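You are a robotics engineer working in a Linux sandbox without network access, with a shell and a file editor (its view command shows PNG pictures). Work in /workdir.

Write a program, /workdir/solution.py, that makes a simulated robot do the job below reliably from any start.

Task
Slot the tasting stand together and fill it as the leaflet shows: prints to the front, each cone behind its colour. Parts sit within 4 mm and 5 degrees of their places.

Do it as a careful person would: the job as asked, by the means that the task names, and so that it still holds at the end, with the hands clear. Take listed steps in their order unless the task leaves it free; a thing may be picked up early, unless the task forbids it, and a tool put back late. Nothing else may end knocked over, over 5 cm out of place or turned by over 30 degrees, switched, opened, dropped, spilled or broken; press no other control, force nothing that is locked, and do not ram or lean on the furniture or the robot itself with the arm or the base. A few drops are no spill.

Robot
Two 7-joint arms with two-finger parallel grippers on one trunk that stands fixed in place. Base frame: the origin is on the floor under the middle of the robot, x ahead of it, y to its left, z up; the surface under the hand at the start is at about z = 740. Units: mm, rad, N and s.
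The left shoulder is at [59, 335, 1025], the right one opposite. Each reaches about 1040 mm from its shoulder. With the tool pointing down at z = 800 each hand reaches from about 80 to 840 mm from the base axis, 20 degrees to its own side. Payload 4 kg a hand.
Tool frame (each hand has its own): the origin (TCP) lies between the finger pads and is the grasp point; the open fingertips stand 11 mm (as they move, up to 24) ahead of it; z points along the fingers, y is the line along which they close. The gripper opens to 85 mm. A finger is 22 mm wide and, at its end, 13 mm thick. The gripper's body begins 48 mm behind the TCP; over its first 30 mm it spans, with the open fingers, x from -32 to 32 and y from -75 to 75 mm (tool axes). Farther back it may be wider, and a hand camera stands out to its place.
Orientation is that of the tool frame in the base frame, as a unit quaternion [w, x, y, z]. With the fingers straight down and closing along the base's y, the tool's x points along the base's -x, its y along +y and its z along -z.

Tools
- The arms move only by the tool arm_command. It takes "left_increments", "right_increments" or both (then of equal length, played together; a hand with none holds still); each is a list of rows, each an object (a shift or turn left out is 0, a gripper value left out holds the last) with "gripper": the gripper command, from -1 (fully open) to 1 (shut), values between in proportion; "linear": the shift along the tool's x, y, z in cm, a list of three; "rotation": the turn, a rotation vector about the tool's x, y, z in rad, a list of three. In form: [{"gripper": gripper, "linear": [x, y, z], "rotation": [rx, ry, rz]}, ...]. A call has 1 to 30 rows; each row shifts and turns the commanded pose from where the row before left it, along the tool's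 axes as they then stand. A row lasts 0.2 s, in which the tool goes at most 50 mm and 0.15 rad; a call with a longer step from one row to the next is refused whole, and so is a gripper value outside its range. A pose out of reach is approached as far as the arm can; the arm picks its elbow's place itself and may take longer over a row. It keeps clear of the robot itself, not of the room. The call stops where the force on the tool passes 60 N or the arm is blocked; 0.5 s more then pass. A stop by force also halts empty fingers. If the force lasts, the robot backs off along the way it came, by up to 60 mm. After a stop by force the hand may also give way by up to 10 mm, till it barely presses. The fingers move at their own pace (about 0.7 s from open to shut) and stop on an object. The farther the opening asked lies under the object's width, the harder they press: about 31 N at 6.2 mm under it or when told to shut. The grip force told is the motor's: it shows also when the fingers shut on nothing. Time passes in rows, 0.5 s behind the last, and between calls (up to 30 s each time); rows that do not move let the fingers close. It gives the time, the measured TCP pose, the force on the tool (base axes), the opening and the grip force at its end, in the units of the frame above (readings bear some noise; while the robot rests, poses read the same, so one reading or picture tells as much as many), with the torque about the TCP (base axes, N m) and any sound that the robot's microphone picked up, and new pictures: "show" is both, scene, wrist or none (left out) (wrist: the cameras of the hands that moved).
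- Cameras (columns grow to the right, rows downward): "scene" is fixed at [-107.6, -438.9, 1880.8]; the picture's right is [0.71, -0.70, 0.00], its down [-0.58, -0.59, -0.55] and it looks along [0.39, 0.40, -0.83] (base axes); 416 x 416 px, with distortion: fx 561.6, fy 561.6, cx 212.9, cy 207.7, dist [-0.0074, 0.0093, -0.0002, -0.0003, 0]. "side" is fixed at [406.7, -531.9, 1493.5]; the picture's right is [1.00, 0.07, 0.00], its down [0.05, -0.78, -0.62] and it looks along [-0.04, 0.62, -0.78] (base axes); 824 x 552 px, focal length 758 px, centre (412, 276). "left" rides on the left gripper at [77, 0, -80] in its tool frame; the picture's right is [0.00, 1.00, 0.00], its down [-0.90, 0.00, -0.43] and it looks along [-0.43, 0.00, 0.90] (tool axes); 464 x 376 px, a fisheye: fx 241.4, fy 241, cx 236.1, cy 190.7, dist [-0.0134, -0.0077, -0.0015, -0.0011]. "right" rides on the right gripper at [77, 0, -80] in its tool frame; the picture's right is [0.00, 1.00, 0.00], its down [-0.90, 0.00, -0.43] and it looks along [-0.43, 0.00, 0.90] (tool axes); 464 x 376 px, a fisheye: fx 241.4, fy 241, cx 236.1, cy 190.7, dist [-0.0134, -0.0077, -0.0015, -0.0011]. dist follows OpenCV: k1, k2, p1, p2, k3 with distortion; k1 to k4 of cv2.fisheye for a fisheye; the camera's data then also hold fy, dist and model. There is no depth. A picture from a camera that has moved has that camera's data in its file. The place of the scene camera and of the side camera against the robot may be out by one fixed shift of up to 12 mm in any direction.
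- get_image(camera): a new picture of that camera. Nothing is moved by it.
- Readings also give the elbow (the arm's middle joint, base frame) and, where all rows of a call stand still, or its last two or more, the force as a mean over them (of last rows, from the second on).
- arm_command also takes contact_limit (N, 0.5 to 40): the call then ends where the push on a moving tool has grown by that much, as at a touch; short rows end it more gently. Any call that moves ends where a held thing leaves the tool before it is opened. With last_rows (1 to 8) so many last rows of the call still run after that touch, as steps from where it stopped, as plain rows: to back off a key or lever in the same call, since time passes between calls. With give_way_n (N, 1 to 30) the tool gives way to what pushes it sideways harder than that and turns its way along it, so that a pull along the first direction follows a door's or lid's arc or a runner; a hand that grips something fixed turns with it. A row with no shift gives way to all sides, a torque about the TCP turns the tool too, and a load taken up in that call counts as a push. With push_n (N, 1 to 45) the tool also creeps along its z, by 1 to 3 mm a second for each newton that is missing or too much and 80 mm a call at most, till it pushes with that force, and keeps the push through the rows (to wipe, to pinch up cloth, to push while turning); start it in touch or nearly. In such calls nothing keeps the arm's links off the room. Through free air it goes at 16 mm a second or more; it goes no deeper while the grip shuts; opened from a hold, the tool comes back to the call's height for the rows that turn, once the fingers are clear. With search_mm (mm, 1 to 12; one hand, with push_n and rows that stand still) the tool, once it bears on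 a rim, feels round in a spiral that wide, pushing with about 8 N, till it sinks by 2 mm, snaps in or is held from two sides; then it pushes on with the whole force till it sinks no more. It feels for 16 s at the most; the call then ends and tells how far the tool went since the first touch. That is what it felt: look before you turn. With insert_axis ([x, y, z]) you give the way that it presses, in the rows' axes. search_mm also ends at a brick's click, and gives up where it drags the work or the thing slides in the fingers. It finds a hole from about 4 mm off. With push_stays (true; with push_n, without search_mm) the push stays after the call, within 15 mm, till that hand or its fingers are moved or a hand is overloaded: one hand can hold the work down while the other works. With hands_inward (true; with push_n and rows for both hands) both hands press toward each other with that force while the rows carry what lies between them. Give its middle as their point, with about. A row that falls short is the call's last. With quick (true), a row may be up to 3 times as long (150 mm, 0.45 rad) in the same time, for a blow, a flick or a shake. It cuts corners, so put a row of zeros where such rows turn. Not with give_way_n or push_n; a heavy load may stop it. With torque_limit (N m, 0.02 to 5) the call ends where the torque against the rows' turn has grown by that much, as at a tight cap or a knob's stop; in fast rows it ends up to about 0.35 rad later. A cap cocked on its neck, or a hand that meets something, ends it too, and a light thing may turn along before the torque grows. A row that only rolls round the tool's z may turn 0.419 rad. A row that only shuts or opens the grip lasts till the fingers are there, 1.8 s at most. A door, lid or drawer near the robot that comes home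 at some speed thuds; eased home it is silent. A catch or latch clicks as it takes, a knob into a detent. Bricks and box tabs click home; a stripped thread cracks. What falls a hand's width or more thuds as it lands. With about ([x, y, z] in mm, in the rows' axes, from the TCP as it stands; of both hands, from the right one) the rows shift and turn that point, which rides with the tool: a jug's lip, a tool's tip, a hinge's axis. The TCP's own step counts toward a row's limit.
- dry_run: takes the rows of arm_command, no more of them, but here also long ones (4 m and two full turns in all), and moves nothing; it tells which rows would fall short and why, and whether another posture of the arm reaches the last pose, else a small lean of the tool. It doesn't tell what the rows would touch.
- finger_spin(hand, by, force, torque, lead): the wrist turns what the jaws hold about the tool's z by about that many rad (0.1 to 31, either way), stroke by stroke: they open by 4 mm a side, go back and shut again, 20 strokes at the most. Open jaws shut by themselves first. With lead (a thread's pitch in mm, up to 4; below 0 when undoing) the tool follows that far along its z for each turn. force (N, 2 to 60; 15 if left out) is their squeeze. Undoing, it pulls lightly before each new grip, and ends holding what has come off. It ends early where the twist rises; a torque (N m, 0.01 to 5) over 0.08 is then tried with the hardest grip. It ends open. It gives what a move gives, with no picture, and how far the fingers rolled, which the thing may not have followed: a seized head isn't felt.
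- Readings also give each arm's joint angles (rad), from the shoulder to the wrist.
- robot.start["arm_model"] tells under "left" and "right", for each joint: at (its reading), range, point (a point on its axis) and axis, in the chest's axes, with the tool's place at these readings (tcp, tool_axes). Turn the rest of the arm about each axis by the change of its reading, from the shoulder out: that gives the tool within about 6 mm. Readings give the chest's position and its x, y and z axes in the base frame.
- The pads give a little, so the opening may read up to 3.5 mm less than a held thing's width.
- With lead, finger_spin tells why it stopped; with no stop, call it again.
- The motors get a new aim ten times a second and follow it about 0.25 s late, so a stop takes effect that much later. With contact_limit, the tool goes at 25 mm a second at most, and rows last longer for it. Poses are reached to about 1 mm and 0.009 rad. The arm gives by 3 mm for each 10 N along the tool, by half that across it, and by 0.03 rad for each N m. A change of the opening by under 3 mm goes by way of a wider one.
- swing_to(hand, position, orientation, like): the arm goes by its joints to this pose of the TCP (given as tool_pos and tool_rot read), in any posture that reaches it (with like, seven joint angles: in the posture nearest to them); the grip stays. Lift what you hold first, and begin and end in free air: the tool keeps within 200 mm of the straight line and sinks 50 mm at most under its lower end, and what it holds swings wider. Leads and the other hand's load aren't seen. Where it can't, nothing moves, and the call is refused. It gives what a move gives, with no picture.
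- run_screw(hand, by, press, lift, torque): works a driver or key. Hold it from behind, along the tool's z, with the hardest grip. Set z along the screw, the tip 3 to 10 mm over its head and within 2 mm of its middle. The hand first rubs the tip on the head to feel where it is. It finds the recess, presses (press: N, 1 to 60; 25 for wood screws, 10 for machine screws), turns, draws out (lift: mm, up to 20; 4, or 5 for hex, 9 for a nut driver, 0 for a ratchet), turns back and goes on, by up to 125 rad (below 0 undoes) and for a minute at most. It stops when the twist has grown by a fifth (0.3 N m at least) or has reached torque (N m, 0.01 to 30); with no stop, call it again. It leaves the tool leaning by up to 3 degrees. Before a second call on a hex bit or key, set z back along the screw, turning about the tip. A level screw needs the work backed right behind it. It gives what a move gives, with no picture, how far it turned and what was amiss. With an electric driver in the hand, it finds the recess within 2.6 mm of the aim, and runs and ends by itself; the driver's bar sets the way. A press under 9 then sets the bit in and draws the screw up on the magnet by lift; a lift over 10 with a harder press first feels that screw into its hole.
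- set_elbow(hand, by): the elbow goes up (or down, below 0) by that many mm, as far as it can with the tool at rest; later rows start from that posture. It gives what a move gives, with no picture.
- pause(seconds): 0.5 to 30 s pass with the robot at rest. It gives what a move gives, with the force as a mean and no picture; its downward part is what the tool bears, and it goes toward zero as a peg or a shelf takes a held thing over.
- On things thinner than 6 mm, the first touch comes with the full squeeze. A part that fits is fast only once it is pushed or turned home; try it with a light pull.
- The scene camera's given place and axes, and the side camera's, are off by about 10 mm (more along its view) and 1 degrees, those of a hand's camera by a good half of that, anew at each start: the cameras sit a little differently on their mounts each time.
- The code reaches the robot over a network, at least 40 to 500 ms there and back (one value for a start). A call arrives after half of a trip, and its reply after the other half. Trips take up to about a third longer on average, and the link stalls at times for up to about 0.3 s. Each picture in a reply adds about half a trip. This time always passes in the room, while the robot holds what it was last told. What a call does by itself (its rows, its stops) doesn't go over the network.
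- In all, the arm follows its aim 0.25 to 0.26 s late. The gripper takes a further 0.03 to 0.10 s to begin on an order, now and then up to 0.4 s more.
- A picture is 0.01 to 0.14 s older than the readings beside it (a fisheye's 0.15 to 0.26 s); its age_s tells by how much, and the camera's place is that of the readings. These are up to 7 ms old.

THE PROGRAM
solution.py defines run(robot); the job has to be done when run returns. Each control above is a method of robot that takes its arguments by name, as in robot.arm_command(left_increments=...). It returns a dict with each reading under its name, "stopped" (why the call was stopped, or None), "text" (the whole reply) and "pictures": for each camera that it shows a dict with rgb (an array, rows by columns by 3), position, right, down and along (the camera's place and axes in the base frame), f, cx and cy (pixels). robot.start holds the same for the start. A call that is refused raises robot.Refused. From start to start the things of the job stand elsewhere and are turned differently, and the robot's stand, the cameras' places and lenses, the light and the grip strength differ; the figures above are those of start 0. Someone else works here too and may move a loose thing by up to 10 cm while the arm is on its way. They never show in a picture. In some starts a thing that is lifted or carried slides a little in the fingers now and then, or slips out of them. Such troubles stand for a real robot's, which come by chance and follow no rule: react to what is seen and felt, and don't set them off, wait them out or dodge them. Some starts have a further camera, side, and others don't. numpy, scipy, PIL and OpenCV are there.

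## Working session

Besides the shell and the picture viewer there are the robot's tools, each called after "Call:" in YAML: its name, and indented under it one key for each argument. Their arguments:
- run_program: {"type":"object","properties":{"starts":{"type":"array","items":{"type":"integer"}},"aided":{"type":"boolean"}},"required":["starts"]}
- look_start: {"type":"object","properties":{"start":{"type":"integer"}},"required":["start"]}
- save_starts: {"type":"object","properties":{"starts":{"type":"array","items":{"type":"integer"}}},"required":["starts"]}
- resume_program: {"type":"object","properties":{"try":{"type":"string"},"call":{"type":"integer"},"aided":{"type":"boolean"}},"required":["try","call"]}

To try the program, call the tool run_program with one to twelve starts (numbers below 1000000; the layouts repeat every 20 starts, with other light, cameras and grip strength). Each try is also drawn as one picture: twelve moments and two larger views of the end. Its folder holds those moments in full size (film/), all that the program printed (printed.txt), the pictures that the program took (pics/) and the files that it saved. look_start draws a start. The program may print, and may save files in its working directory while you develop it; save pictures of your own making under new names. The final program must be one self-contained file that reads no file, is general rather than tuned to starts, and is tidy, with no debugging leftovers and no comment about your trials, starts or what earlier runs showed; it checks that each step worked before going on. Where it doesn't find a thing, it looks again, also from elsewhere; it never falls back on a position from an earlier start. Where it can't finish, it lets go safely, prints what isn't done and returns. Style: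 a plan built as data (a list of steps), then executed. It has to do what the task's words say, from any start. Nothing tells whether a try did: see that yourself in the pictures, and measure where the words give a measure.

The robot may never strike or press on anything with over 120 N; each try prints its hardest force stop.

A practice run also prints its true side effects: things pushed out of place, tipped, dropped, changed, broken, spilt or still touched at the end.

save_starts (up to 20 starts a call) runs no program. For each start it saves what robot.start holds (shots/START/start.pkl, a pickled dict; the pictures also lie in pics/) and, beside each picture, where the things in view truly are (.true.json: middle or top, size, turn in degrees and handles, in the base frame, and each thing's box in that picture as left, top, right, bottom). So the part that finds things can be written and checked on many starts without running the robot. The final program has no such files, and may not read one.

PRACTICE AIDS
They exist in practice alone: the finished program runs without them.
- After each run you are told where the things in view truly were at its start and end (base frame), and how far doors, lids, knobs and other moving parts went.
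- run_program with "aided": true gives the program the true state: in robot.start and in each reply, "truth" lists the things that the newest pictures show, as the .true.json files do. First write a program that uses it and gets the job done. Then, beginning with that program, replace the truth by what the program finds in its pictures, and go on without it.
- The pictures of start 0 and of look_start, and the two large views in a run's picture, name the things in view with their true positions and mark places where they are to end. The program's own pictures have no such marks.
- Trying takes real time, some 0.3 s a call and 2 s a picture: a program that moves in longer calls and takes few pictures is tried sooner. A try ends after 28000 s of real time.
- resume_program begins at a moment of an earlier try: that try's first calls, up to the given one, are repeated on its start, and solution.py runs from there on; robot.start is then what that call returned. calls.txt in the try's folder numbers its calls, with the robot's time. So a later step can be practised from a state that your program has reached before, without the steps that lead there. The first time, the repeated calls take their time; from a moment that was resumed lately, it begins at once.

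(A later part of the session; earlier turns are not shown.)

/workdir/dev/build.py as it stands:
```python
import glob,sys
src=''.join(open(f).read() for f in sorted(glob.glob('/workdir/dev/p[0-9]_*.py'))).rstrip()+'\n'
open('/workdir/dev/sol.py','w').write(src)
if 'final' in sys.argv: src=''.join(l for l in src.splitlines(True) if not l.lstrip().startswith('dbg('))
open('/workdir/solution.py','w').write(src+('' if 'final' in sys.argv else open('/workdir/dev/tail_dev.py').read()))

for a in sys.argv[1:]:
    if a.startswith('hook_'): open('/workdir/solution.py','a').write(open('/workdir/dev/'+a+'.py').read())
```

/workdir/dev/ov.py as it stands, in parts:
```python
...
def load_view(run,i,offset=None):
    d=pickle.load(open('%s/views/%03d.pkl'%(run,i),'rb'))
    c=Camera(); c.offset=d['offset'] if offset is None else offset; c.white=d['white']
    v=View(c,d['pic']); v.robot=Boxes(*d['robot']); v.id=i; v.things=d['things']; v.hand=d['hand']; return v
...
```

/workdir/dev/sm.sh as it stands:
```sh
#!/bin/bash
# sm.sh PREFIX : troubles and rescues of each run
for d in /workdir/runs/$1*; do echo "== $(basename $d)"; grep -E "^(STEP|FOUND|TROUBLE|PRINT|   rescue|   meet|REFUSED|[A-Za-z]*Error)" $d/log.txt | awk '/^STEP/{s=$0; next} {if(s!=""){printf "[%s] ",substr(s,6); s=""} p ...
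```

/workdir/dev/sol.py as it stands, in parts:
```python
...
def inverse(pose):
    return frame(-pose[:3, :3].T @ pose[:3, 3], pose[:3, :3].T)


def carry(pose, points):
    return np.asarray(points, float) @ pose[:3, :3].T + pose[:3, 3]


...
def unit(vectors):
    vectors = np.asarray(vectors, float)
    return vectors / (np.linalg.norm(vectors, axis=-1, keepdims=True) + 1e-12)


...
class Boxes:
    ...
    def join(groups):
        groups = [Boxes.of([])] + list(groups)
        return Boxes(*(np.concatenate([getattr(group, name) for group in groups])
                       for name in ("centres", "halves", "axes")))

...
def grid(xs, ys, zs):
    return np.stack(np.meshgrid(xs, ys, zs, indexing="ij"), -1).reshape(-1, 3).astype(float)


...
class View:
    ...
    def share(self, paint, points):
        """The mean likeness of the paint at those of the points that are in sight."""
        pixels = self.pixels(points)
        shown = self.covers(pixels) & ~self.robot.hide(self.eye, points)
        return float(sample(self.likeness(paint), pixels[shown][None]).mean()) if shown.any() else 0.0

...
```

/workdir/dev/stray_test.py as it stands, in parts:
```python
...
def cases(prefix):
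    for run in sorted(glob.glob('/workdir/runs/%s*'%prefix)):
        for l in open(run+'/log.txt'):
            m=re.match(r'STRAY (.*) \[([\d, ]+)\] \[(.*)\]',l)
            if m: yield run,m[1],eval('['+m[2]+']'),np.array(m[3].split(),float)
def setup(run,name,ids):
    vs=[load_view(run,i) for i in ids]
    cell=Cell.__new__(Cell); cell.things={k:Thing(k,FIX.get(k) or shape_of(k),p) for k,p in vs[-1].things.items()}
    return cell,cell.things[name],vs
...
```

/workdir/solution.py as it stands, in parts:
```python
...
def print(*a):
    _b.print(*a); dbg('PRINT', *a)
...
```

Call:
run_program:
  starts: [60,61,63,64,65,66,69,70]

```text
start 60: the program ran to its end; ended at 141 s after 38 calls; force stops 0; side effects: none; picture: runs/028_start60/film.png
truly, at the start (base frame, mm): stand plinth middle [402.0, -10.0, 752.0], turned -92.0 degrees; side board middle [447.0, 304.0, 795.0], turned -75.0 degrees; side board middle [487.0, 315.0, 795.0], turned -75.0 degrees; label rail middle [406.0, 293.0, 771.0], turned -75.0 degrees; sign board middle [528.0, 326.0, 813.0], turned -75.0 degrees; cone shelf middle [261.0, 316.0, 757.0], turned -86.0 degrees; red sample cone middle [451.0, -218.0, 806.0], turned -83.0 degrees; yellow sample cone middle [300.0, -237.0, 806.0], turned -83.0 degrees; green sample cone middle [526.0, -209.0, 806.0], turned -83.0 degrees; blue sample cone middle [375.0, -228.0, 806.0], turned -83.0 degrees; toothpick pot middle [529.0, -5.0, 769.0], turned -116.0 degrees; board rest middle [467.0, 309.0, 752.0], turned -75.0 degrees; cone carrier middle [413.0, -223.0, 782.0], turned -83.0 degrees; leaflet middle [697.0, -15.0, 873.0], turned -92.0 degrees; shelf rest middle [261.0, 316.0, 747.0], turned -86.0 degrees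; cover knob middle [506.0, 500.0, 753.0], turned 90.0 degrees
truly, at the end (base frame, mm): stand plinth middle [402.0, -10.0, 752.0], turned -92.0 degrees; side board middle [447.0, 304.0, 795.0], turned -75.0 degrees; side board middle [487.0, 315.0, 795.0], turned -75.0 degrees; label rail middle [406.0, 293.0, 771.0], turned -75.0 degrees; sign board middle [528.0, 326.0, 813.0], turned -75.0 degrees; cone shelf middle [261.0, 316.0, 757.0], turned -86.0 degrees; red sample cone middle [451.0, -218.0, 806.0], turned -83.0 degrees; yellow sample cone middle [300.0, -237.0, 806.0], turned -83.0 degrees; green sample cone middle [526.0, -209.0, 806.0], turned -83.0 degrees; blue sample cone middle [375.0, -228.0, 806.0], turned -83.0 degrees; toothpick pot middle [529.0, -5.0, 769.0], turned -116.0 degrees; press arm middle [466.0, -595.0, 827.0], turned -90.0 degrees; pink snack pot middle [280.0, 610.0, 765.0], turned -88.0 degrees; cloth cover middle [466.0, -610.0, 798.0], turned -90.0 degrees; red snack pot middle [280.0, 722.0, 765.0], turned -87.0 degrees; teal snack pot middle [393.0, 609.0, 765.0], turned -94.0 degrees
Stopped: name '_make_plan' is not defined.
Not in place: all parts.

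start 61: the program ran to its end; ended at 140 s after 38 calls; force stops 0; side effects: none; picture: runs/028_start61/film.png
truly, at the start (base frame, mm): stand plinth middle [550.0, -31.0, 752.0], turned -84.0 degrees; side board middle [539.0, 325.0, 795.0], turned -83.0 degrees; side board middle [581.0, 330.0, 795.0], turned -83.0 degrees; label rail middle [497.0, 320.0, 771.0], turned -83.0 degrees; sign board middle [622.0, 335.0, 813.0], turned -83.0 degrees; cone shelf middle [377.0, 233.0, 757.0], turned -102.0 degrees; red sample cone middle [544.0, -280.0, 806.0], turned -96.0 degrees; yellow sample cone middle [392.0, -264.0, 806.0], turned -96.0 degrees; green sample cone middle [619.0, -287.0, 806.0], turned -96.0 degrees; blue sample cone middle [468.0, -272.0, 806.0], turned -96.0 degrees; toothpick pot middle [404.0, -19.0, 769.0], turned 77.0 degrees; cone carrier middle [506.0, -276.0, 782.0], turned -96.0 degrees; board rest middle [560.0, 328.0, 752.0], turned -83.0 degrees; shelf rest middle [377.0, 233.0, 747.0], turned -102.0 degrees; leaflet middle [791.0, 2.0, 873.0], turned -90.0 degrees; seed jar middle [421.0, 500.0, 763.0], turned -90.0 degrees
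truly, at the end (base frame, mm): stand plinth middle [550.0, -31.0, 752.0], turned -84.0 degrees; side board middle [539.0, 325.0, 795.0], turned -83.0 degrees; side board middle [581.0, 330.0, 795.0], turned -83.0 degrees; label rail middle [497.0, 320.0, 771.0], turned -83.0 degrees; sign board middle [622.0, 335.0, 813.0], turned -83.0 degrees; cone shelf middle [377.0, 233.0, 757.0], turned -102.0 degrees; red sample cone middle [544.0, -280.0, 806.0], turned -96.0 degrees; yellow sample cone middle [392.0, -264.0, 806.0], turned -96.0 degrees; green sample cone middle [619.0, -287.0, 806.0], turned -96.0 degrees; blue sample cone middle [468.0, -272.0, 806.0], turned -96.0 degrees; toothpick pot middle [404.0, -19.0, 769.0], turned 77.0 degrees; pink snack pot middle [380.0, 610.0, 765.0], turned -88.0 degrees; red snack pot middle [380.0, 723.0, 765.0], turned -87.0 degrees; red scrap tray middle [389.0, -725.0, 751.0], turned -90.0 degrees; seed jar middle [421.0, 500.0, 763.0], turned -90.0 degrees; teal snack pot middle [493.0, 610.0, 765.0], turned -94.0 degrees
Stopped: name '_make_plan' is not defined.
Not in place: all parts.

start 63: the program ran to its end; ended at 152 s after 37 calls; force stops 0; side effects: none; picture: runs/028_start63/film.png
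truly, at the start (base frame, mm): stand plinth middle [580.0, -62.0, 752.0], turned -86.0 degrees; side board middle [571.0, 259.0, 795.0], turned -83.0 degrees; side board middle [612.0, 265.0, 795.0], turned -83.0 degrees; label rail middle [529.0, 254.0, 771.0], turned -83.0 degrees; sign board middle [654.0, 270.0, 813.0], turned -83.0 degrees; cone shelf middle [429.0, 227.0, 757.0], turned -87.0 degrees; red sample cone middle [596.0, -308.0, 806.0], turned -98.0 degrees; yellow sample cone middle [446.0, -288.0, 806.0], turned -98.0 degrees; green sample cone middle [672.0, -318.0, 806.0], turned -98.0 degrees; blue sample cone middle [521.0, -298.0, 806.0], turned -98.0 degrees; toothpick pot middle [391.0, -54.0, 769.0], turned -167.0 degrees; cone carrier middle [559.0, -303.0, 782.0], turned -98.0 degrees; shelf rest middle [429.0, 227.0, 747.0], turned -87.0 degrees; board rest middle [592.0, 262.0, 752.0], turned -83.0 degrees; burnt heating bar middle [436.0, -495.0, 756.0], turned -90.0 degrees; card rest middle [436.0, -495.0, 746.0], turned -90.0 degrees
truly, at the end (base frame, mm): stand plinth middle [580.0, -62.0, 752.0], turned -86.0 degrees; side board middle [571.0, 259.0, 795.0], turned -83.0 degrees; side board middle [612.0, 265.0, 795.0], turned -83.0 degrees; label rail middle [529.0, 254.0, 771.0], turned -83.0 degrees; sign board middle [654.0, 270.0, 813.0], turned -83.0 degrees; cone shelf middle [429.0, 227.0, 757.0], turned -87.0 degrees; red sample cone middle [596.0, -308.0, 806.0], turned -98.0 degrees; yellow sample cone middle [446.0, -288.0, 806.0], turned -98.0 degrees; green sample cone middle [672.0, -318.0, 806.0], turned -98.0 degrees; blue sample cone middle [521.0, -298.0, 806.0], turned -98.0 degrees; toothpick pot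 middle [391.0, -54.0, 769.0], turned -167.0 degrees; red snack pot middle [430.0, 673.0, 765.0], turned -87.0 degrees; pink snack pot middle [430.0, 560.0, 765.0], turned -88.0 degrees; blue snack pot middle [430.0, 784.0, 765.0], turned -94.0 degrees; burnt heating bar middle [436.0, -495.0, 756.0], turned -90.0 degrees; red scrap tray middle [439.0, -775.0, 751.0], turned -90.0 degrees
Stopped: name '_make_plan' is not defined.
Not in place: all parts.

start 64: the program ran to its end; ended at 149 s after 39 calls; force stops 0; side effects: none; picture: runs/028_start64/film.png
truly, at the start (base frame, mm): stand plinth middle [502.0, -74.0, 752.0], turned -98.0 degrees; side board middle [482.0, 262.0, 795.0], turned -92.0 degrees; side board middle [524.0, 261.0, 795.0], turned -92.0 degrees; label rail middle [440.0, 263.0, 771.0], turned -92.0 degrees; sign board middle [566.0, 259.0, 813.0], turned -92.0 degrees; cone shelf middle [321.0, 263.0, 757.0], turned -81.0 degrees; red sample cone middle [467.0, -315.0, 806.0], turned -93.0 degrees; yellow sample cone middle [316.0, -308.0, 806.0], turned -93.0 degrees; green sample cone middle [543.0, -318.0, 806.0], turned -93.0 degrees; blue sample cone middle [392.0, -312.0, 806.0], turned -93.0 degrees; toothpick pot middle [323.0, -132.0, 769.0], turned 104.0 degrees; cone carrier middle [430.0, -313.0, 782.0], turned -93.0 degrees; board rest middle [503.0, 261.0, 752.0], turned -92.0 degrees; shelf rest middle [321.0, 263.0, 747.0], turned -81.0 degrees; seed jar middle [371.0, 450.0, 763.0], turned -90.0 degrees; leaflet middle [742.0, -43.0, 873.0], turned -88.0 degrees
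truly, at the end (base frame, mm): stand plinth middle [502.0, -74.0, 752.0], turned -98.0 degrees; side board middle [482.0, 262.0, 795.0], turned -92.0 degrees; side board middle [524.0, 261.0, 795.0], turned -92.0 degrees; label rail middle [440.0, 263.0, 771.0], turned -92.0 degrees; sign board middle [566.0, 259.0, 813.0], turned -92.0 degrees; cone shelf middle [321.0, 263.0, 757.0], turned -81.0 degrees; red sample cone middle [467.0, -315.0, 806.0], turned -93.0 degrees; yellow sample cone middle [316.0, -308.0, 806.0], turned -93.0 degrees; green sample cone middle [543.0, -318.0, 806.0], turned -93.0 degrees; blue sample cone middle [392.0, -312.0, 806.0], turned -93.0 degrees; toothpick pot middle [323.0, -132.0, 769.0], turned 104.0 degrees; red snack pot middle [330.0, 673.0, 765.0], turned -87.0 degrees; pink snack pot middle [330.0, 560.0, 765.0], turned -88.0 degrees; press arm middle [516.0, -645.0, 827.0], turned -90.0 degrees; blue snack pot middle [330.0, 784.0, 765.0], turned -94.0 degrees; burnt heating bar middle [336.0, -495.0, 756.0], turned -90.0 degrees
Stopped: name '_make_plan' is not defined.
Not in place: all parts.

start 65: the program ran to its end; ended at 140 s after 39 calls; force stops 0; side effects: none; picture: runs/028_start65/film.png
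truly, at the start (base frame, mm): stand plinth middle [580.0, -11.0, 752.0], turned -88.0 degrees; side board middle [516.0, 288.0, 795.0], turned -82.0 degrees; side board middle [557.0, 294.0, 795.0], turned -82.0 degrees; label rail middle [474.0, 282.0, 771.0], turned -82.0 degrees; sign board middle [599.0, 300.0, 813.0], turned -82.0 degrees; cone shelf middle [370.0, 212.0, 757.0], turned -101.0 degrees; red sample cone middle [568.0, -278.0, 806.0], turned -96.0 degrees; yellow sample cone middle [417.0, -263.0, 806.0], turned -96.0 degrees; green sample cone middle [644.0, -285.0, 806.0], turned -96.0 degrees; blue sample cone middle [492.0, -270.0, 806.0], turned -96.0 degrees; toothpick pot middle [432.0, -51.0, 769.0], turned 36.0 degrees; cone carrier middle [530.0, -274.0, 782.0], turned -96.0 degrees; shelf rest middle [370.0, 212.0, 747.0], turned -101.0 degrees; board rest middle [537.0, 291.0, 752.0], turned -82.0 degrees; burnt heating bar middle [386.0, -445.0, 756.0], turned -90.0 degrees; card rest middle [386.0, -445.0, 746.0], turned -90.0 degrees
truly, at the end (base frame, mm): stand plinth middle [580.0, -11.0, 752.0], turned -88.0 degrees; side board middle [516.0, 288.0, 795.0], turned -82.0 degrees; side board middle [557.0, 294.0, 795.0], turned -82.0 degrees; label rail middle [474.0, 282.0, 771.0], turned -82.0 degrees; sign board middle [599.0, 300.0, 813.0], turned -82.0 degrees; cone shelf middle [370.0, 212.0, 757.0], turned -101.0 degrees; red sample cone middle [568.0, -278.0, 806.0], turned -96.0 degrees; yellow sample cone middle [417.0, -263.0, 806.0], turned -96.0 degrees; green sample cone middle [644.0, -285.0, 806.0], turned -96.0 degrees; blue sample cone middle [492.0, -270.0, 806.0], turned -96.0 degrees; toothpick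 pot middle [432.0, -51.0, 769.0], turned 36.0 degrees; pink snack pot middle [380.0, 610.0, 765.0], turned -88.0 degrees; red snack pot middle [380.0, 723.0, 765.0], turned -87.0 degrees; red scrap tray middle [389.0, -725.0, 751.0], turned -90.0 degrees; seed jar middle [421.0, 500.0, 763.0], turned -90.0 degrees; press arm middle [566.0, -595.0, 827.0], turned -90.0 degrees
Stopped: name '_make_plan' is not defined.
Not in place: all parts.

start 66: the program ran to its end; ended at 150 s after 39 calls; force stops 0; side effects: none; picture: runs/028_start66/film.png
truly, at the start (base frame, mm): stand plinth middle [405.0, 36.0, 752.0], turned -96.0 degrees; side board middle [449.0, 365.0, 795.0], turned -79.0 degrees; side board middle [490.0, 373.0, 795.0], turned -79.0 degrees; label rail middle [408.0, 357.0, 771.0], turned -79.0 degrees; sign board middle [532.0, 381.0, 813.0], turned -79.0 degrees; cone shelf middle [302.0, 333.0, 757.0], turned -81.0 degrees; red sample cone middle [448.0, -192.0, 806.0], turned -91.0 degrees; yellow sample cone middle [296.0, -190.0, 806.0], turned -91.0 degrees; green sample cone middle [524.0, -193.0, 806.0], turned -91.0 degrees; blue sample cone middle [372.0, -191.0, 806.0], turned -91.0 degrees; toothpick pot middle [354.0, -287.0, 769.0], turned -110.0 degrees; cone carrier middle [410.0, -192.0, 782.0], turned -91.0 degrees; leaflet middle [685.0, -51.0, 873.0], turned -88.0 degrees; board rest middle [470.0, 369.0, 752.0], turned -79.0 degrees; burnt heating bar middle [286.0, -395.0, 756.0], turned -90.0 degrees; shelf rest middle [302.0, 333.0, 747.0], turned -81.0 degrees
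truly, at the end (base frame, mm): stand plinth middle [405.0, 36.0, 752.0], turned -96.0 degrees; side board middle [449.0, 365.0, 795.0], turned -79.0 degrees; side board middle [490.0, 373.0, 795.0], turned -79.0 degrees; label rail middle [408.0, 357.0, 771.0], turned -79.0 degrees; sign board middle [532.0, 381.0, 813.0], turned -79.0 degrees; cone shelf middle [302.0, 333.0, 757.0], turned -81.0 degrees; red sample cone middle [448.0, -192.0, 806.0], turned -91.0 degrees; yellow sample cone middle [296.0, -190.0, 806.0], turned -91.0 degrees; green sample cone middle [524.0, -193.0, 806.0], turned -91.0 degrees; blue sample cone middle [372.0, -191.0, 806.0], turned -91.0 degrees; toothpick pot middle [354.0, -287.0, 769.0], turned -110.0 degrees; press arm middle [466.0, -545.0, 827.0], turned -90.0 degrees; pink snack pot middle [280.0, 660.0, 765.0], turned -88.0 degrees; seed jar middle [321.0, 550.0, 763.0], turned -90.0 degrees; teal snack pot middle [393.0, 659.0, 765.0], turned -94.0 degrees; red scrap tray middle [289.0, -675.0, 751.0], turned -90.0 degrees
Stopped: name '_make_plan' is not defined.
Not in place: all parts.

start 69: the program ran to its end; ended at 140 s after 39 calls; force stops 0; side effects: none; picture: runs/028_start69/film.png
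truly, at the start (base frame, mm): stand plinth middle [477.0, 4.0, 752.0], turned -15.0 degrees; side board middle [506.0, 278.0, 795.0], turned -80.0 degrees; side board middle [547.0, 286.0, 795.0], turned -80.0 degrees; label rail middle [465.0, 271.0, 771.0], turned -80.0 degrees; sign board middle [589.0, 293.0, 813.0], turned -80.0 degrees; cone shelf middle [314.0, 298.0, 757.0], turned -83.0 degrees; red sample cone middle [464.0, -211.0, 806.0], turned -98.0 degrees; yellow sample cone middle [313.0, -191.0, 806.0], turned -98.0 degrees; green sample cone middle [539.0, -221.0, 806.0], turned -98.0 degrees; blue sample cone middle [389.0, -201.0, 806.0], turned -98.0 degrees; toothpick pot middle [432.0, -358.0, 769.0], turned 11.0 degrees; board rest middle [527.0, 282.0, 752.0], turned -80.0 degrees; thumb nut middle [516.0, -494.0, 803.0], turned -90.0 degrees; cone carrier middle [426.0, -206.0, 782.0], turned -98.0 degrees; shelf rest middle [314.0, 298.0, 747.0], turned -83.0 degrees; burnt heating bar middle [336.0, -445.0, 756.0], turned -90.0 degrees
truly, at the end (base frame, mm): stand plinth middle [477.0, 4.0, 752.0], turned -15.0 degrees; side board middle [506.0, 278.0, 795.0], turned -80.0 degrees; side board middle [547.0, 286.0, 795.0], turned -80.0 degrees; label rail middle [465.0, 271.0, 771.0], turned -80.0 degrees; sign board middle [589.0, 293.0, 813.0], turned -80.0 degrees; cone shelf middle [314.0, 298.0, 757.0], turned -83.0 degrees; red sample cone middle [464.0, -211.0, 806.0], turned -98.0 degrees; yellow sample cone middle [313.0, -191.0, 806.0], turned -98.0 degrees; green sample cone middle [539.0, -221.0, 806.0], turned -98.0 degrees; blue sample cone middle [389.0, -201.0, 806.0], turned -98.0 degrees; toothpick pot middle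 [432.0, -358.0, 769.0], turned 11.0 degrees; pink snack pot middle [330.0, 610.0, 765.0], turned -88.0 degrees; red snack pot middle [330.0, 722.0, 765.0], turned -87.0 degrees; press arm middle [516.0, -595.0, 827.0], turned -90.0 degrees; red scrap tray middle [339.0, -725.0, 751.0], turned -90.0 degrees; teal snack pot middle [443.0, 609.0, 765.0], turned -94.0 degrees
Stopped: name '_make_plan' is not defined.
Not in place: all parts.

start 70: the program ran to its end; ended at 155 s after 39 calls; force stops 0; side effects: none; picture: runs/028_start70/film.png
truly, at the start (base frame, mm): stand plinth middle [524.0, -116.0, 752.0], turned -88.0 degrees; side board middle [478.0, 197.0, 795.0], turned -104.0 degrees; side board middle [519.0, 187.0, 795.0], turned -104.0 degrees; label rail middle [438.0, 207.0, 771.0], turned -104.0 degrees; sign board middle [560.0, 177.0, 813.0], turned -104.0 degrees; cone shelf middle [322.0, 119.0, 757.0], turned -96.0 degrees; red sample cone middle [485.0, -362.0, 806.0], turned -83.0 degrees; yellow sample cone middle [334.0, -379.0, 806.0], turned -83.0 degrees; green sample cone middle [560.0, -353.0, 806.0], turned -83.0 degrees; blue sample cone middle [409.0, -370.0, 806.0], turned -83.0 degrees; toothpick pot middle [349.0, -165.0, 769.0], turned 141.0 degrees; cone carrier middle [447.0, -366.0, 782.0], turned -83.0 degrees; shelf rest middle [322.0, 119.0, 747.0], turned -96.0 degrees; board rest middle [499.0, 192.0, 752.0], turned -104.0 degrees; leaflet middle [744.0, -108.0, 873.0], turned -92.0 degrees; burnt heating bar middle [336.0, -545.0, 756.0], turned -90.0 degrees
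truly, at the end (base frame, mm): stand plinth middle [524.0, -116.0, 752.0], turned -88.0 degrees; side board middle [478.0, 197.0, 795.0], turned -104.0 degrees; side board middle [519.0, 187.0, 795.0], turned -104.0 degrees; label rail middle [438.0, 207.0, 771.0], turned -104.0 degrees; sign board middle [560.0, 177.0, 813.0], turned -104.0 degrees; cone shelf middle [322.0, 119.0, 757.0], turned -96.0 degrees; red sample cone middle [485.0, -362.0, 806.0], turned -83.0 degrees; yellow sample cone middle [334.0, -379.0, 806.0], turned -83.0 degrees; green sample cone middle [560.0, -353.0, 806.0], turned -83.0 degrees; blue sample cone middle [409.0, -370.0, 806.0], turned -83.0 degrees; toothpick pot middle [349.0, -165.0, 769.0], turned 141.0 degrees; red snack pot middle [330.0, 622.0, 765.0], turned -87.0 degrees; blue snack pot middle [330.0, 733.0, 765.0], turned -94.0 degrees; burnt heating bar middle [336.0, -545.0, 756.0], turned -90.0 degrees; press arm middle [516.0, -695.0, 827.0], turned -90.0 degrees; pink snack pot middle [330.0, 510.0, 765.0], turned -88.0 degrees
Stopped: name '_make_plan' is not defined.
Not in place: all parts.
```

```bash
cd /workdir/dev; sed -i '1s/^/\n_make_plan = make_plan/' hook_sign.py; python3 build.py hook_drop hook_sign; tail -10 ../solution.py; python3 -c "import sys; sys.path.insert(0,'/workdir'); import solution; print(solution._make_plan, solution._RNG)"
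```

```text
Cell.command = _command2

_make_plan = make_plan
def make_plan(cell, colours):
    plan = _make_plan(cell, colours); _RNG.seed(repr(cell.robot.start['right_tool_pos']) + 'sign')
    _DROPS['sign board'] = _RNG.uniform(80, 200)
    dbg('DROPS', _DROPS)
    return plan[:5]
ATTEMPTS = 5
def inspect(cell, plan): pass
<function make_plan at 0x7ff23d4fe200> <random.Random object at 0x557d611469d0>
```

Call:
run_program:
  starts: [60,61,63,64,65,66,69,70]

```text
start 60: the program ran to its end; ended at 632 s after 206 calls; force stops 0; side effects: none; picture: runs/029_start60/film.png
truly, at the start (base frame, mm): stand plinth middle [402.0, -10.0, 752.0], turned -92.0 degrees; side board middle [447.0, 304.0, 795.0], turned -75.0 degrees; side board middle [487.0, 315.0, 795.0], turned -75.0 degrees; label rail middle [406.0, 293.0, 771.0], turned -75.0 degrees; sign board middle [528.0, 326.0, 813.0], turned -75.0 degrees; cone shelf middle [261.0, 316.0, 757.0], turned -86.0 degrees; red sample cone middle [451.0, -218.0, 806.0], turned -83.0 degrees; yellow sample cone middle [300.0, -237.0, 806.0], turned -83.0 degrees; green sample cone middle [526.0, -209.0, 806.0], turned -83.0 degrees; blue sample cone middle [375.0, -228.0, 806.0], turned -83.0 degrees; toothpick pot middle [529.0, -5.0, 769.0], turned -116.0 degrees; board rest middle [467.0, 309.0, 752.0], turned -75.0 degrees; cone carrier middle [413.0, -223.0, 782.0], turned -83.0 degrees; leaflet middle [697.0, -15.0, 873.0], turned -92.0 degrees; shelf rest middle [261.0, 316.0, 747.0], turned -86.0 degrees; cover knob middle [506.0, 500.0, 753.0], turned 90.0 degrees
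truly, at the end (base frame, mm): stand plinth middle [402.0, -9.0, 752.0], turned -91.0 degrees; side board middle [417.0, -125.0, 798.0], turned -1.0 degrees; side board middle [422.0, 105.0, 798.0], turned -2.0 degrees; label rail middle [370.0, -8.0, 824.0], turned -91.0 degrees; sign board middle [470.0, -11.0, 866.0], turned 89.0 degrees; cone shelf middle [420.0, -9.0, 842.0], turned -92.0 degrees; red sample cone middle [451.0, -218.0, 806.0], turned -83.0 degrees; yellow sample cone middle [300.0, -237.0, 806.0], turned -83.0 degrees; green sample cone middle [526.0, -209.0, 806.0], turned -83.0 degrees; blue sample cone middle [375.0, -228.0, 806.0], turned -83.0 degrees; toothpick pot middle [529.0, -5.0, 769.0], turned -116.0 degrees; press arm middle [466.0, -595.0, 827.0], turned -90.0 degrees; pink snack pot middle [280.0, 610.0, 765.0], turned -88.0 degrees; cloth cover middle [466.0, -610.0, 798.0], turned -90.0 degrees; red snack pot middle [280.0, 722.0, 765.0], turned -87.0 degrees; teal snack pot middle [393.0, 609.0, 765.0], turned -94.0 degrees
The stand is built and filled.

start 61: the program ran to its end; ended at 906 s after 269 calls; force stops 0; side effects: none; picture: runs/029_start61/film.png
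truly, at the start (base frame, mm): stand plinth middle [550.0, -31.0, 752.0], turned -84.0 degrees; side board middle [539.0, 325.0, 795.0], turned -83.0 degrees; side board middle [581.0, 330.0, 795.0], turned -83.0 degrees; label rail middle [497.0, 320.0, 771.0], turned -83.0 degrees; sign board middle [622.0, 335.0, 813.0], turned -83.0 degrees; cone shelf middle [377.0, 233.0, 757.0], turned -102.0 degrees; red sample cone middle [544.0, -280.0, 806.0], turned -96.0 degrees; yellow sample cone middle [392.0, -264.0, 806.0], turned -96.0 degrees; green sample cone middle [619.0, -287.0, 806.0], turned -96.0 degrees; blue sample cone middle [468.0, -272.0, 806.0], turned -96.0 degrees; toothpick pot middle [404.0, -19.0, 769.0], turned 77.0 degrees; cone carrier middle [506.0, -276.0, 782.0], turned -96.0 degrees; board rest middle [560.0, 328.0, 752.0], turned -83.0 degrees; shelf rest middle [377.0, 233.0, 747.0], turned -102.0 degrees; leaflet middle [791.0, 2.0, 873.0], turned -90.0 degrees; seed jar middle [421.0, 500.0, 763.0], turned -90.0 degrees
truly, at the end (base frame, mm): stand plinth middle [550.0, -30.0, 752.0], turned -84.0 degrees; side board middle [581.0, -143.0, 798.0], turned 6.0 degrees; side board middle [556.0, 86.0, 798.0], turned -174.0 degrees; label rail middle [519.0, -34.0, 824.0], turned -84.0 degrees; sign board middle [618.0, -23.0, 866.0], turned 96.0 degrees; cone shelf middle [569.0, -28.0, 842.0], turned 96.0 degrees; red sample cone middle [544.0, -280.0, 806.0], turned -96.0 degrees; yellow sample cone middle [392.0, -264.0, 806.0], turned -96.0 degrees; green sample cone middle [619.0, -287.0, 806.0], turned -96.0 degrees; blue sample cone middle [468.0, -272.0, 806.0], turned -96.0 degrees; toothpick pot middle [404.0,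 -19.0, 769.0], turned 77.0 degrees; pink snack pot middle [380.0, 610.0, 765.0], turned -88.0 degrees; red snack pot middle [380.0, 723.0, 765.0], turned -87.0 degrees; red scrap tray middle [389.0, -725.0, 751.0], turned -90.0 degrees; press arm middle [566.0, -595.0, 827.0], turned -90.0 degrees; seed jar middle [421.0, 500.0, 763.0], turned -90.0 degrees
The stand is built and filled.

start 63: the program ran to its end; ended at 942 s after 248 calls; force stops 0; side effects: none; picture: runs/029_start63/film.png
truly, at the start (base frame, mm): stand plinth middle [580.0, -62.0, 752.0], turned -86.0 degrees; side board middle [571.0, 259.0, 795.0], turned -83.0 degrees; side board middle [612.0, 265.0, 795.0], turned -83.0 degrees; label rail middle [529.0, 254.0, 771.0], turned -83.0 degrees; sign board middle [654.0, 270.0, 813.0], turned -83.0 degrees; cone shelf middle [429.0, 227.0, 757.0], turned -87.0 degrees; red sample cone middle [596.0, -308.0, 806.0], turned -98.0 degrees; yellow sample cone middle [446.0, -288.0, 806.0], turned -98.0 degrees; green sample cone middle [672.0, -318.0, 806.0], turned -98.0 degrees; blue sample cone middle [521.0, -298.0, 806.0], turned -98.0 degrees; toothpick pot middle [391.0, -54.0, 769.0], turned -167.0 degrees; cone carrier middle [559.0, -303.0, 782.0], turned -98.0 degrees; shelf rest middle [429.0, 227.0, 747.0], turned -87.0 degrees; board rest middle [592.0, 262.0, 752.0], turned -83.0 degrees; burnt heating bar middle [436.0, -495.0, 756.0], turned -90.0 degrees; card rest middle [436.0, -495.0, 746.0], turned -90.0 degrees
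truly, at the end (base frame, mm): stand plinth middle [579.0, -63.0, 752.0], turned -86.0 degrees; side board middle [607.0, -176.0, 798.0], turned -176.0 degrees; side board middle [589.0, 53.0, 798.0], turned 4.0 degrees; label rail middle [548.0, -65.0, 824.0], turned -86.0 degrees; sign board middle [744.0, 289.0, 743.0], turned -82.0 degrees; cone shelf middle [598.0, -62.0, 842.0], turned 94.0 degrees; red sample cone middle [596.0, -308.0, 806.0], turned -98.0 degrees; yellow sample cone middle [446.0, -288.0, 806.0], turned -98.0 degrees; green sample cone middle [672.0, -318.0, 806.0], turned -98.0 degrees; blue sample cone middle [521.0, -298.0, 806.0], turned -98.0 degrees; toothpick pot middle [391.0, -54.0, 769.0], turned -167.0 degrees; pink snack pot middle [430.0, 560.0, 765.0], turned -88.0 degrees; burnt heating bar middle [436.0, -495.0, 756.0], turned -90.0 degrees; red scrap tray middle [439.0, -775.0, 751.0], turned -90.0 degrees; card rest middle [436.0, -495.0, 746.0], turned -90.0 degrees; seed jar middle [471.0, 450.0, 763.0], turned -90.0 degrees
Stopped: no hand can take the sign board to its place.
Not in place: sign board.

start 64: the program ran to its end; ended at 721 s after 228 calls; force stops 0; side effects: none; picture: runs/029_start64/film.png
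truly, at the start (base frame, mm): stand plinth middle [502.0, -74.0, 752.0], turned -98.0 degrees; side board middle [482.0, 262.0, 795.0], turned -92.0 degrees; side board middle [524.0, 261.0, 795.0], turned -92.0 degrees; label rail middle [440.0, 263.0, 771.0], turned -92.0 degrees; sign board middle [566.0, 259.0, 813.0], turned -92.0 degrees; cone shelf middle [321.0, 263.0, 757.0], turned -81.0 degrees; red sample cone middle [467.0, -315.0, 806.0], turned -93.0 degrees; yellow sample cone middle [316.0, -308.0, 806.0], turned -93.0 degrees; green sample cone middle [543.0, -318.0, 806.0], turned -93.0 degrees; blue sample cone middle [392.0, -312.0, 806.0], turned -93.0 degrees; toothpick pot middle [323.0, -132.0, 769.0], turned 104.0 degrees; cone carrier middle [430.0, -313.0, 782.0], turned -93.0 degrees; board rest middle [503.0, 261.0, 752.0], turned -92.0 degrees; shelf rest middle [321.0, 263.0, 747.0], turned -81.0 degrees; seed jar middle [371.0, 450.0, 763.0], turned -90.0 degrees; leaflet middle [742.0, -43.0, 873.0], turned -88.0 degrees
truly, at the end (base frame, mm): stand plinth middle [502.0, -75.0, 752.0], turned -98.0 degrees; side board middle [505.0, -191.0, 798.0], turned 172.0 degrees; side board middle [536.0, 37.0, 798.0], turned -8.0 degrees; label rail middle [471.0, -71.0, 824.0], turned -98.0 degrees; sign board middle [570.0, -84.0, 866.0], turned 82.0 degrees; cone shelf middle [521.0, -77.0, 842.0], turned -98.0 degrees; red sample cone middle [467.0, -315.0, 806.0], turned -93.0 degrees; yellow sample cone middle [316.0, -308.0, 806.0], turned -93.0 degrees; green sample cone middle [543.0, -318.0, 806.0], turned -93.0 degrees; blue sample cone middle [392.0, -312.0, 806.0], turned -93.0 degrees; toothpick pot middle [323.0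, -132.0, 769.0], turned 104.0 degrees; red snack pot middle [330.0, 673.0, 765.0], turned -87.0 degrees; pink snack pot middle [330.0, 560.0, 765.0], turned -88.0 degrees; press arm middle [516.0, -645.0, 827.0], turned -90.0 degrees; blue snack pot middle [330.0, 784.0, 765.0], turned -94.0 degrees; burnt heating bar middle [336.0, -495.0, 756.0], turned -90.0 degrees
The stand is built and filled.

start 65: the program ran to its end; ended at 622 s after 210 calls; force stops 0; side effects: none; picture: runs/029_start65/film.png
truly, at the start (base frame, mm): stand plinth middle [580.0, -11.0, 752.0], turned -88.0 degrees; side board middle [516.0, 288.0, 795.0], turned -82.0 degrees; side board middle [557.0, 294.0, 795.0], turned -82.0 degrees; label rail middle [474.0, 282.0, 771.0], turned -82.0 degrees; sign board middle [599.0, 300.0, 813.0], turned -82.0 degrees; cone shelf middle [370.0, 212.0, 757.0], turned -101.0 degrees; red sample cone middle [568.0, -278.0, 806.0], turned -96.0 degrees; yellow sample cone middle [417.0, -263.0, 806.0], turned -96.0 degrees; green sample cone middle [644.0, -285.0, 806.0], turned -96.0 degrees; blue sample cone middle [492.0, -270.0, 806.0], turned -96.0 degrees; toothpick pot middle [432.0, -51.0, 769.0], turned 36.0 degrees; cone carrier middle [530.0, -274.0, 782.0], turned -96.0 degrees; shelf rest middle [370.0, 212.0, 747.0], turned -101.0 degrees; board rest middle [537.0, 291.0, 752.0], turned -82.0 degrees; burnt heating bar middle [386.0, -445.0, 756.0], turned -90.0 degrees; card rest middle [386.0, -445.0, 746.0], turned -90.0 degrees
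truly, at the end (base frame, mm): stand plinth middle [580.0, -12.0, 752.0], turned -88.0 degrees; side board middle [604.0, -126.0, 798.0], turned 2.0 degrees; side board middle [594.0, 104.0, 798.0], turned -178.0 degrees; label rail middle [549.0, -13.0, 824.0], turned -88.0 degrees; sign board middle [649.0, -9.0, 866.0], turned 92.0 degrees; cone shelf middle [599.0, -11.0, 842.0], turned -88.0 degrees; red sample cone middle [568.0, -278.0, 806.0], turned -96.0 degrees; yellow sample cone middle [417.0, -263.0, 806.0], turned -96.0 degrees; green sample cone middle [644.0, -285.0, 806.0], turned -96.0 degrees; blue sample cone middle [492.0, -270.0, 806.0], turned -96.0 degrees; toothpick pot middle [432.0, -51.0, 769.0], turned 36.0 degrees; pink snack pot middle [380.0, 610.0, 765.0], turned -88.0 degrees; red snack pot middle [380.0, 723.0, 765.0], turned -87.0 degrees; red scrap tray middle [389.0, -725.0, 751.0], turned -90.0 degrees; seed jar middle [421.0, 500.0, 763.0], turned -90.0 degrees; press arm middle [566.0, -595.0, 827.0], turned -90.0 degrees
The stand is built and filled.

start 66: the program ran to its end; ended at 635 s after 203 calls; force stops 0; side effects: none; picture: runs/029_start66/film.png
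truly, at the start (base frame, mm): stand plinth middle [405.0, 36.0, 752.0], turned -96.0 degrees; side board middle [449.0, 365.0, 795.0], turned -79.0 degrees; side board middle [490.0, 373.0, 795.0], turned -79.0 degrees; label rail middle [408.0, 357.0, 771.0], turned -79.0 degrees; sign board middle [532.0, 381.0, 813.0], turned -79.0 degrees; cone shelf middle [302.0, 333.0, 757.0], turned -81.0 degrees; red sample cone middle [448.0, -192.0, 806.0], turned -91.0 degrees; yellow sample cone middle [296.0, -190.0, 806.0], turned -91.0 degrees; green sample cone middle [524.0, -193.0, 806.0], turned -91.0 degrees; blue sample cone middle [372.0, -191.0, 806.0], turned -91.0 degrees; toothpick pot middle [354.0, -287.0, 769.0], turned -110.0 degrees; cone carrier middle [410.0, -192.0, 782.0], turned -91.0 degrees; leaflet middle [685.0, -51.0, 873.0], turned -88.0 degrees; board rest middle [470.0, 369.0, 752.0], turned -79.0 degrees; burnt heating bar middle [286.0, -395.0, 756.0], turned -90.0 degrees; shelf rest middle [302.0, 333.0, 747.0], turned -81.0 degrees
truly, at the end (base frame, mm): stand plinth middle [405.0, 36.0, 752.0], turned -96.0 degrees; side board middle [413.0, -80.0, 798.0], turned 174.0 degrees; side board middle [435.0, 148.0, 798.0], turned 174.0 degrees; label rail middle [374.0, 39.0, 824.0], turned -96.0 degrees; sign board middle [474.0, 29.0, 866.0], turned -96.0 degrees; cone shelf middle [424.0, 34.0, 842.0], turned -96.0 degrees; red sample cone middle [448.0, -192.0, 806.0], turned -91.0 degrees; yellow sample cone middle [296.0, -190.0, 806.0], turned -91.0 degrees; green sample cone middle [524.0, -193.0, 806.0], turned -91.0 degrees; blue sample cone middle [372.0, -191.0, 806.0], turned -91.0 degrees; toothpick pot middle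 [354.0, -287.0, 769.0], turned -110.0 degrees; press arm middle [466.0, -545.0, 827.0], turned -90.0 degrees; pink snack pot middle [280.0, 660.0, 765.0], turned -88.0 degrees; red scrap tray middle [289.0, -675.0, 751.0], turned -90.0 degrees; cloth cover middle [466.0, -560.0, 798.0], turned -90.0 degrees; seed jar middle [321.0, 550.0, 763.0], turned -90.0 degrees
The stand is built and filled.

start 69: the program ran to its end; ended at 577 s after 201 calls; force stops 0; side effects: none; picture: runs/029_start69/film.png
truly, at the start (base frame, mm): stand plinth middle [477.0, 4.0, 752.0], turned -15.0 degrees; side board middle [506.0, 278.0, 795.0], turned -80.0 degrees; side board middle [547.0, 286.0, 795.0], turned -80.0 degrees; label rail middle [465.0, 271.0, 771.0], turned -80.0 degrees; sign board middle [589.0, 293.0, 813.0], turned -80.0 degrees; cone shelf middle [314.0, 298.0, 757.0], turned -83.0 degrees; red sample cone middle [464.0, -211.0, 806.0], turned -98.0 degrees; yellow sample cone middle [313.0, -191.0, 806.0], turned -98.0 degrees; green sample cone middle [539.0, -221.0, 806.0], turned -98.0 degrees; blue sample cone middle [389.0, -201.0, 806.0], turned -98.0 degrees; toothpick pot middle [432.0, -358.0, 769.0], turned 11.0 degrees; board rest middle [527.0, 282.0, 752.0], turned -80.0 degrees; thumb nut middle [516.0, -494.0, 803.0], turned -90.0 degrees; cone carrier middle [426.0, -206.0, 782.0], turned -98.0 degrees; shelf rest middle [314.0, 298.0, 747.0], turned -83.0 degrees; burnt heating bar middle [336.0, -445.0, 756.0], turned -90.0 degrees
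truly, at the end (base frame, mm): stand plinth middle [477.0, 4.0, 752.0], turned -15.0 degrees; side board middle [593.0, -8.0, 798.0], turned -105.0 degrees; side board middle [371.0, 52.0, 798.0], turned -105.0 degrees; label rail middle [469.0, -26.0, 824.0], turned -15.0 degrees; sign board middle [495.0, 70.0, 866.0], turned -15.0 degrees; cone shelf middle [482.0, 23.0, 842.0], turned -15.0 degrees; red sample cone middle [464.0, -211.0, 806.0], turned -98.0 degrees; yellow sample cone middle [313.0, -191.0, 806.0], turned -98.0 degrees; green sample cone middle [539.0, -221.0, 806.0], turned -98.0 degrees; blue sample cone middle [389.0, -201.0, 806.0], turned -98.0 degrees; toothpick pot middle [432.0, -358.0, 769.0], turned 11.0 degrees; pink snack pot middle [330.0, 610.0, 765.0], turned -88.0 degrees; red snack pot middle [330.0, 722.0, 765.0], turned -87.0 degrees; press arm middle [516.0, -595.0, 827.0], turned -90.0 degrees; red scrap tray middle [339.0, -725.0, 751.0], turned -90.0 degrees; teal snack pot middle [443.0, 609.0, 765.0], turned -94.0 degrees
The stand is built and filled.

start 70: the program ran to its end; ended at 667 s after 199 calls; force stops 0; side effects: none; picture: runs/029_start70/film.png
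truly, at the start (base frame, mm): stand plinth middle [524.0, -116.0, 752.0], turned -88.0 degrees; side board middle [478.0, 197.0, 795.0], turned -104.0 degrees; side board middle [519.0, 187.0, 795.0], turned -104.0 degrees; label rail middle [438.0, 207.0, 771.0], turned -104.0 degrees; sign board middle [560.0, 177.0, 813.0], turned -104.0 degrees; cone shelf middle [322.0, 119.0, 757.0], turned -96.0 degrees; red sample cone middle [485.0, -362.0, 806.0], turned -83.0 degrees; yellow sample cone middle [334.0, -379.0, 806.0], turned -83.0 degrees; green sample cone middle [560.0, -353.0, 806.0], turned -83.0 degrees; blue sample cone middle [409.0, -370.0, 806.0], turned -83.0 degrees; toothpick pot middle [349.0, -165.0, 769.0], turned 141.0 degrees; cone carrier middle [447.0, -366.0, 782.0], turned -83.0 degrees; shelf rest middle [322.0, 119.0, 747.0], turned -96.0 degrees; board rest middle [499.0, 192.0, 752.0], turned -104.0 degrees; leaflet middle [744.0, -108.0, 873.0], turned -92.0 degrees; burnt heating bar middle [336.0, -545.0, 756.0], turned -90.0 degrees
truly, at the end (base frame, mm): stand plinth middle [524.0, -116.0, 752.0], turned -88.0 degrees; side board middle [547.0, -231.0, 798.0], turned -178.0 degrees; side board middle [539.0, -1.0, 798.0], turned -178.0 degrees; label rail middle [493.0, -117.0, 824.0], turned -88.0 degrees; sign board middle [593.0, -114.0, 866.0], turned 92.0 degrees; cone shelf middle [543.0, -116.0, 842.0], turned -88.0 degrees; red sample cone middle [485.0, -362.0, 806.0], turned -83.0 degrees; yellow sample cone middle [334.0, -379.0, 806.0], turned -83.0 degrees; green sample cone middle [560.0, -353.0, 806.0], turned -83.0 degrees; blue sample cone middle [409.0, -370.0, 806.0], turned -83.0 degrees; toothpick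 pot middle [349.0, -165.0, 769.0], turned 141.0 degrees; burnt heating bar middle [336.0, -545.0, 756.0], turned -90.0 degrees; press arm middle [516.0, -695.0, 827.0], turned -90.0 degrees; card rest middle [336.0, -545.0, 746.0], turned -90.0 degrees; cloth cover middle [516.0, -710.0, 798.0], turned -90.0 degrees; teal snack pot middle [443.0, 509.0, 765.0], turned -94.0 degrees
The stand is built and filled.
```

```bash
cd /workdir; dev/sm.sh 029 100 | grep -v "^$" | cut -c1-700; grep -h "^labels" runs/02[579]*/log.txt | sed -E 's/.*sign//' | awk '{printf "%.2f/%.2f ",$1,$2}'; echo; cd dev; export OMP_NUM_THREADS=1; cat > t5.py <<'E'
from stray_test import *
for p in ('029','027_start62','027_start67'):
  done=set()
  for run,name,ids,pt in cases(p):
    if 'sign' not in name or run in done: continue
    done.add(run)
    cell,part,vs=setup(run,name,ids); part.pose=load_view(run,ids[-1]+1).things[name]; out=[]
    for v in vs:
        s=unit(carry(inverse(part.pose),v.eye))[1]
        pts=carry(part.pose,grid(np.arange(-90,91,2),[np.sign(s)*3],np.arange(92,112,2)))
        out.append('%5.2f r%.2f g%.3f'%(s,v.share('red',pts),v.share('gold',pts)))
    print(run[-11:],' | '.join(out))
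E
python3 t5.py
```

```text
== 029_start60
[sign board] LOST | F [524.38 338.4 826.54] [-0. 0. 1.]
[inspect] PRINT The stand is built and filled.
== 029_start61
[sign board] LOST | F [530.62 330.43 766.53] [-0.99 -0.11 0. ] |  rescue left [(6.0, array([-118., 0., 60.]), array([1., 0., 0.])), (6.0, array([0., 0., 95.]), array | Moved("the sign board isn't where it was") | F [536.02 298.8 766.86] [-0.99 -0.11 0.01] | Trouble('no hand can take the sign board to its place') | F [535.8 298.66 766.73] [-0.99 -0.11 0.01] |  rescue left [(6.0, array([-85., 0., 115.]), array([0.26, 0. , -0.97]))] | Moved("the sign board isn't where it was") | F [551.97 307.57 766.62] [-0.98 -0.18 -0. ] |  rescue left [(6.0, array([121., 0., 14.]), array([-1., 0., 0.])), (6.0, array([0., 0., 95.]), array |  meet 6.1 1.2
[inspect] PRINT The stand is built and filled.
== 029_start63
[cone shelf] LOST | F [422.27 224.68 758.3 ] [0.07 0.02 1. ]
[sign board] LOST | F [758.16 290.78 742.55] [0.99 0.14 -0. ] | Trouble('no hand can take the sign board to its place') | F [757.75 290.77 742.81] [0.99 0.14 -0. ] | Trouble('no hand can take the sign board to its place') | F [757.71 290.75 742.83] [0.99 0.14 -0. ] | Trouble('no hand can take the sign board to its place') | F [757.65 290.93 742.78] [0.99 0.14 -0. ] | Trouble('no hand can take the sign board to its place') | PRINT Stopped: no hand can take the sign board to its place. | PRINT Not in place: sign board.
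== 029_start64
[sign board] LOST | F [623.37 248.11 755.8 ] [0.94 -0.27 -0.2 ] |  rescue left [(6.0, array([-120., 0., 17.]), array([0.5 , 0. , 0.87])), (6.0, array([4., 0., 96.]),  |  meet 22.3 7.3 |  meet 33.2 0.8 |  meet 9.9 4.0
[inspect] PRINT The stand is built and filled.
== 029_start65
[sign board] LOST | F [612.72 247.73 845.24] [-0. 0. 1.]
[inspect] PRINT The stand is built and filled.
== 029_start66
[sign board] LOST | F [486.09 232.59 832.99] [-0.33 -0.22 0.92] |  rescue left [(6.0, array([-10., 0., 103.]), array([0.26, 0. , -0.97]))]
[inspect] PRINT The stand is built and filled.
== 029_start69
[sign board] LOST | F [599.22 257.35 827.06] [0.06 0.01 1. ]
[inspect] PRINT The stand is built and filled.
== 029_start70
[sign board] LOST | F [555.51 146.91 826.58] [0.05 -0.01 1. ]
[inspect] PRINT The stand is built and filled.
0.40/0.46 0.36/0.56 0.40/0.49 0.42/0.51 0.37/0.54 0.36/0.58 0.34/0.61 0.42/0.49 0.42/0.52 0.42/0.50 0.29/0.61 0.38/0.53 0.39/0.53 0.37/0.56 0.40/0.51 0.32/0.63 0.40/0.49 0.36/0.56 0.38/0.53 0.38/0.55 0.38/0.53 0.44/0.49 0.35/0.60 0.39/0.52 0.37/0.54 0.36/0.57 0.32/0.63 0.39/0.50 0.36/0.56 0.39/0.53 0.44/0.49 0.35/0.60 
029_start60  0.15 r0.04 g0.689 |  0.58 r0.39 g0.560 |  0.33 r0.27 g0.669 |  0.05 r0.00 g0.398
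029_start61  0.98 r0.73 g0.000 |  0.77 r1.00 g0.000 |  0.73 r1.00 g0.000 |  0.81 r1.00 g0.000
029_start63 -0.97 r0.35 g0.576 | -0.77 r0.37 g0.491 | -0.78 r0.34 g0.577 | -0.80 r0.36 g0.578
029_start64  0.95 r0.34 g0.610 |  0.66 r0.35 g0.572 |  0.71 r0.35 g0.597 |  0.74 r0.33 g0.624
029_start65  0.18 r0.15 g0.660 |  0.64 r0.40 g0.552 |  0.29 r0.23 g0.708 |  0.15 r0.14 g0.770
029_start66  0.18 r0.51 g0.000 | -0.30 r0.28 g0.655 | -0.05 r0.01 g0.277 |  0.17 r0.18 g0.000
029_start69 -0.24 r0.31 g0.575 | -0.66 r0.45 g0.492 | -0.40 r0.36 g0.584 | -0.19 r0.29 g0.596
029_start70  0.20 r0.20 g0.645 |  0.61 r0.39 g0.572 |  0.07 r0.01 g0.342 |  0.36 r0.30 g0.656
027_start62  0.82 r0.99 g0.000 |  0.60 r1.00 g0.000 |  0.49 r1.00 g0.000 |  0.94 r1.00 g0.000
027_start67 -0.17 r0.09 g0.839 | -0.69 r0.40 g0.512 | -0.16 r0.07 g0.867 | -0.29 r0.29 g0.646
```

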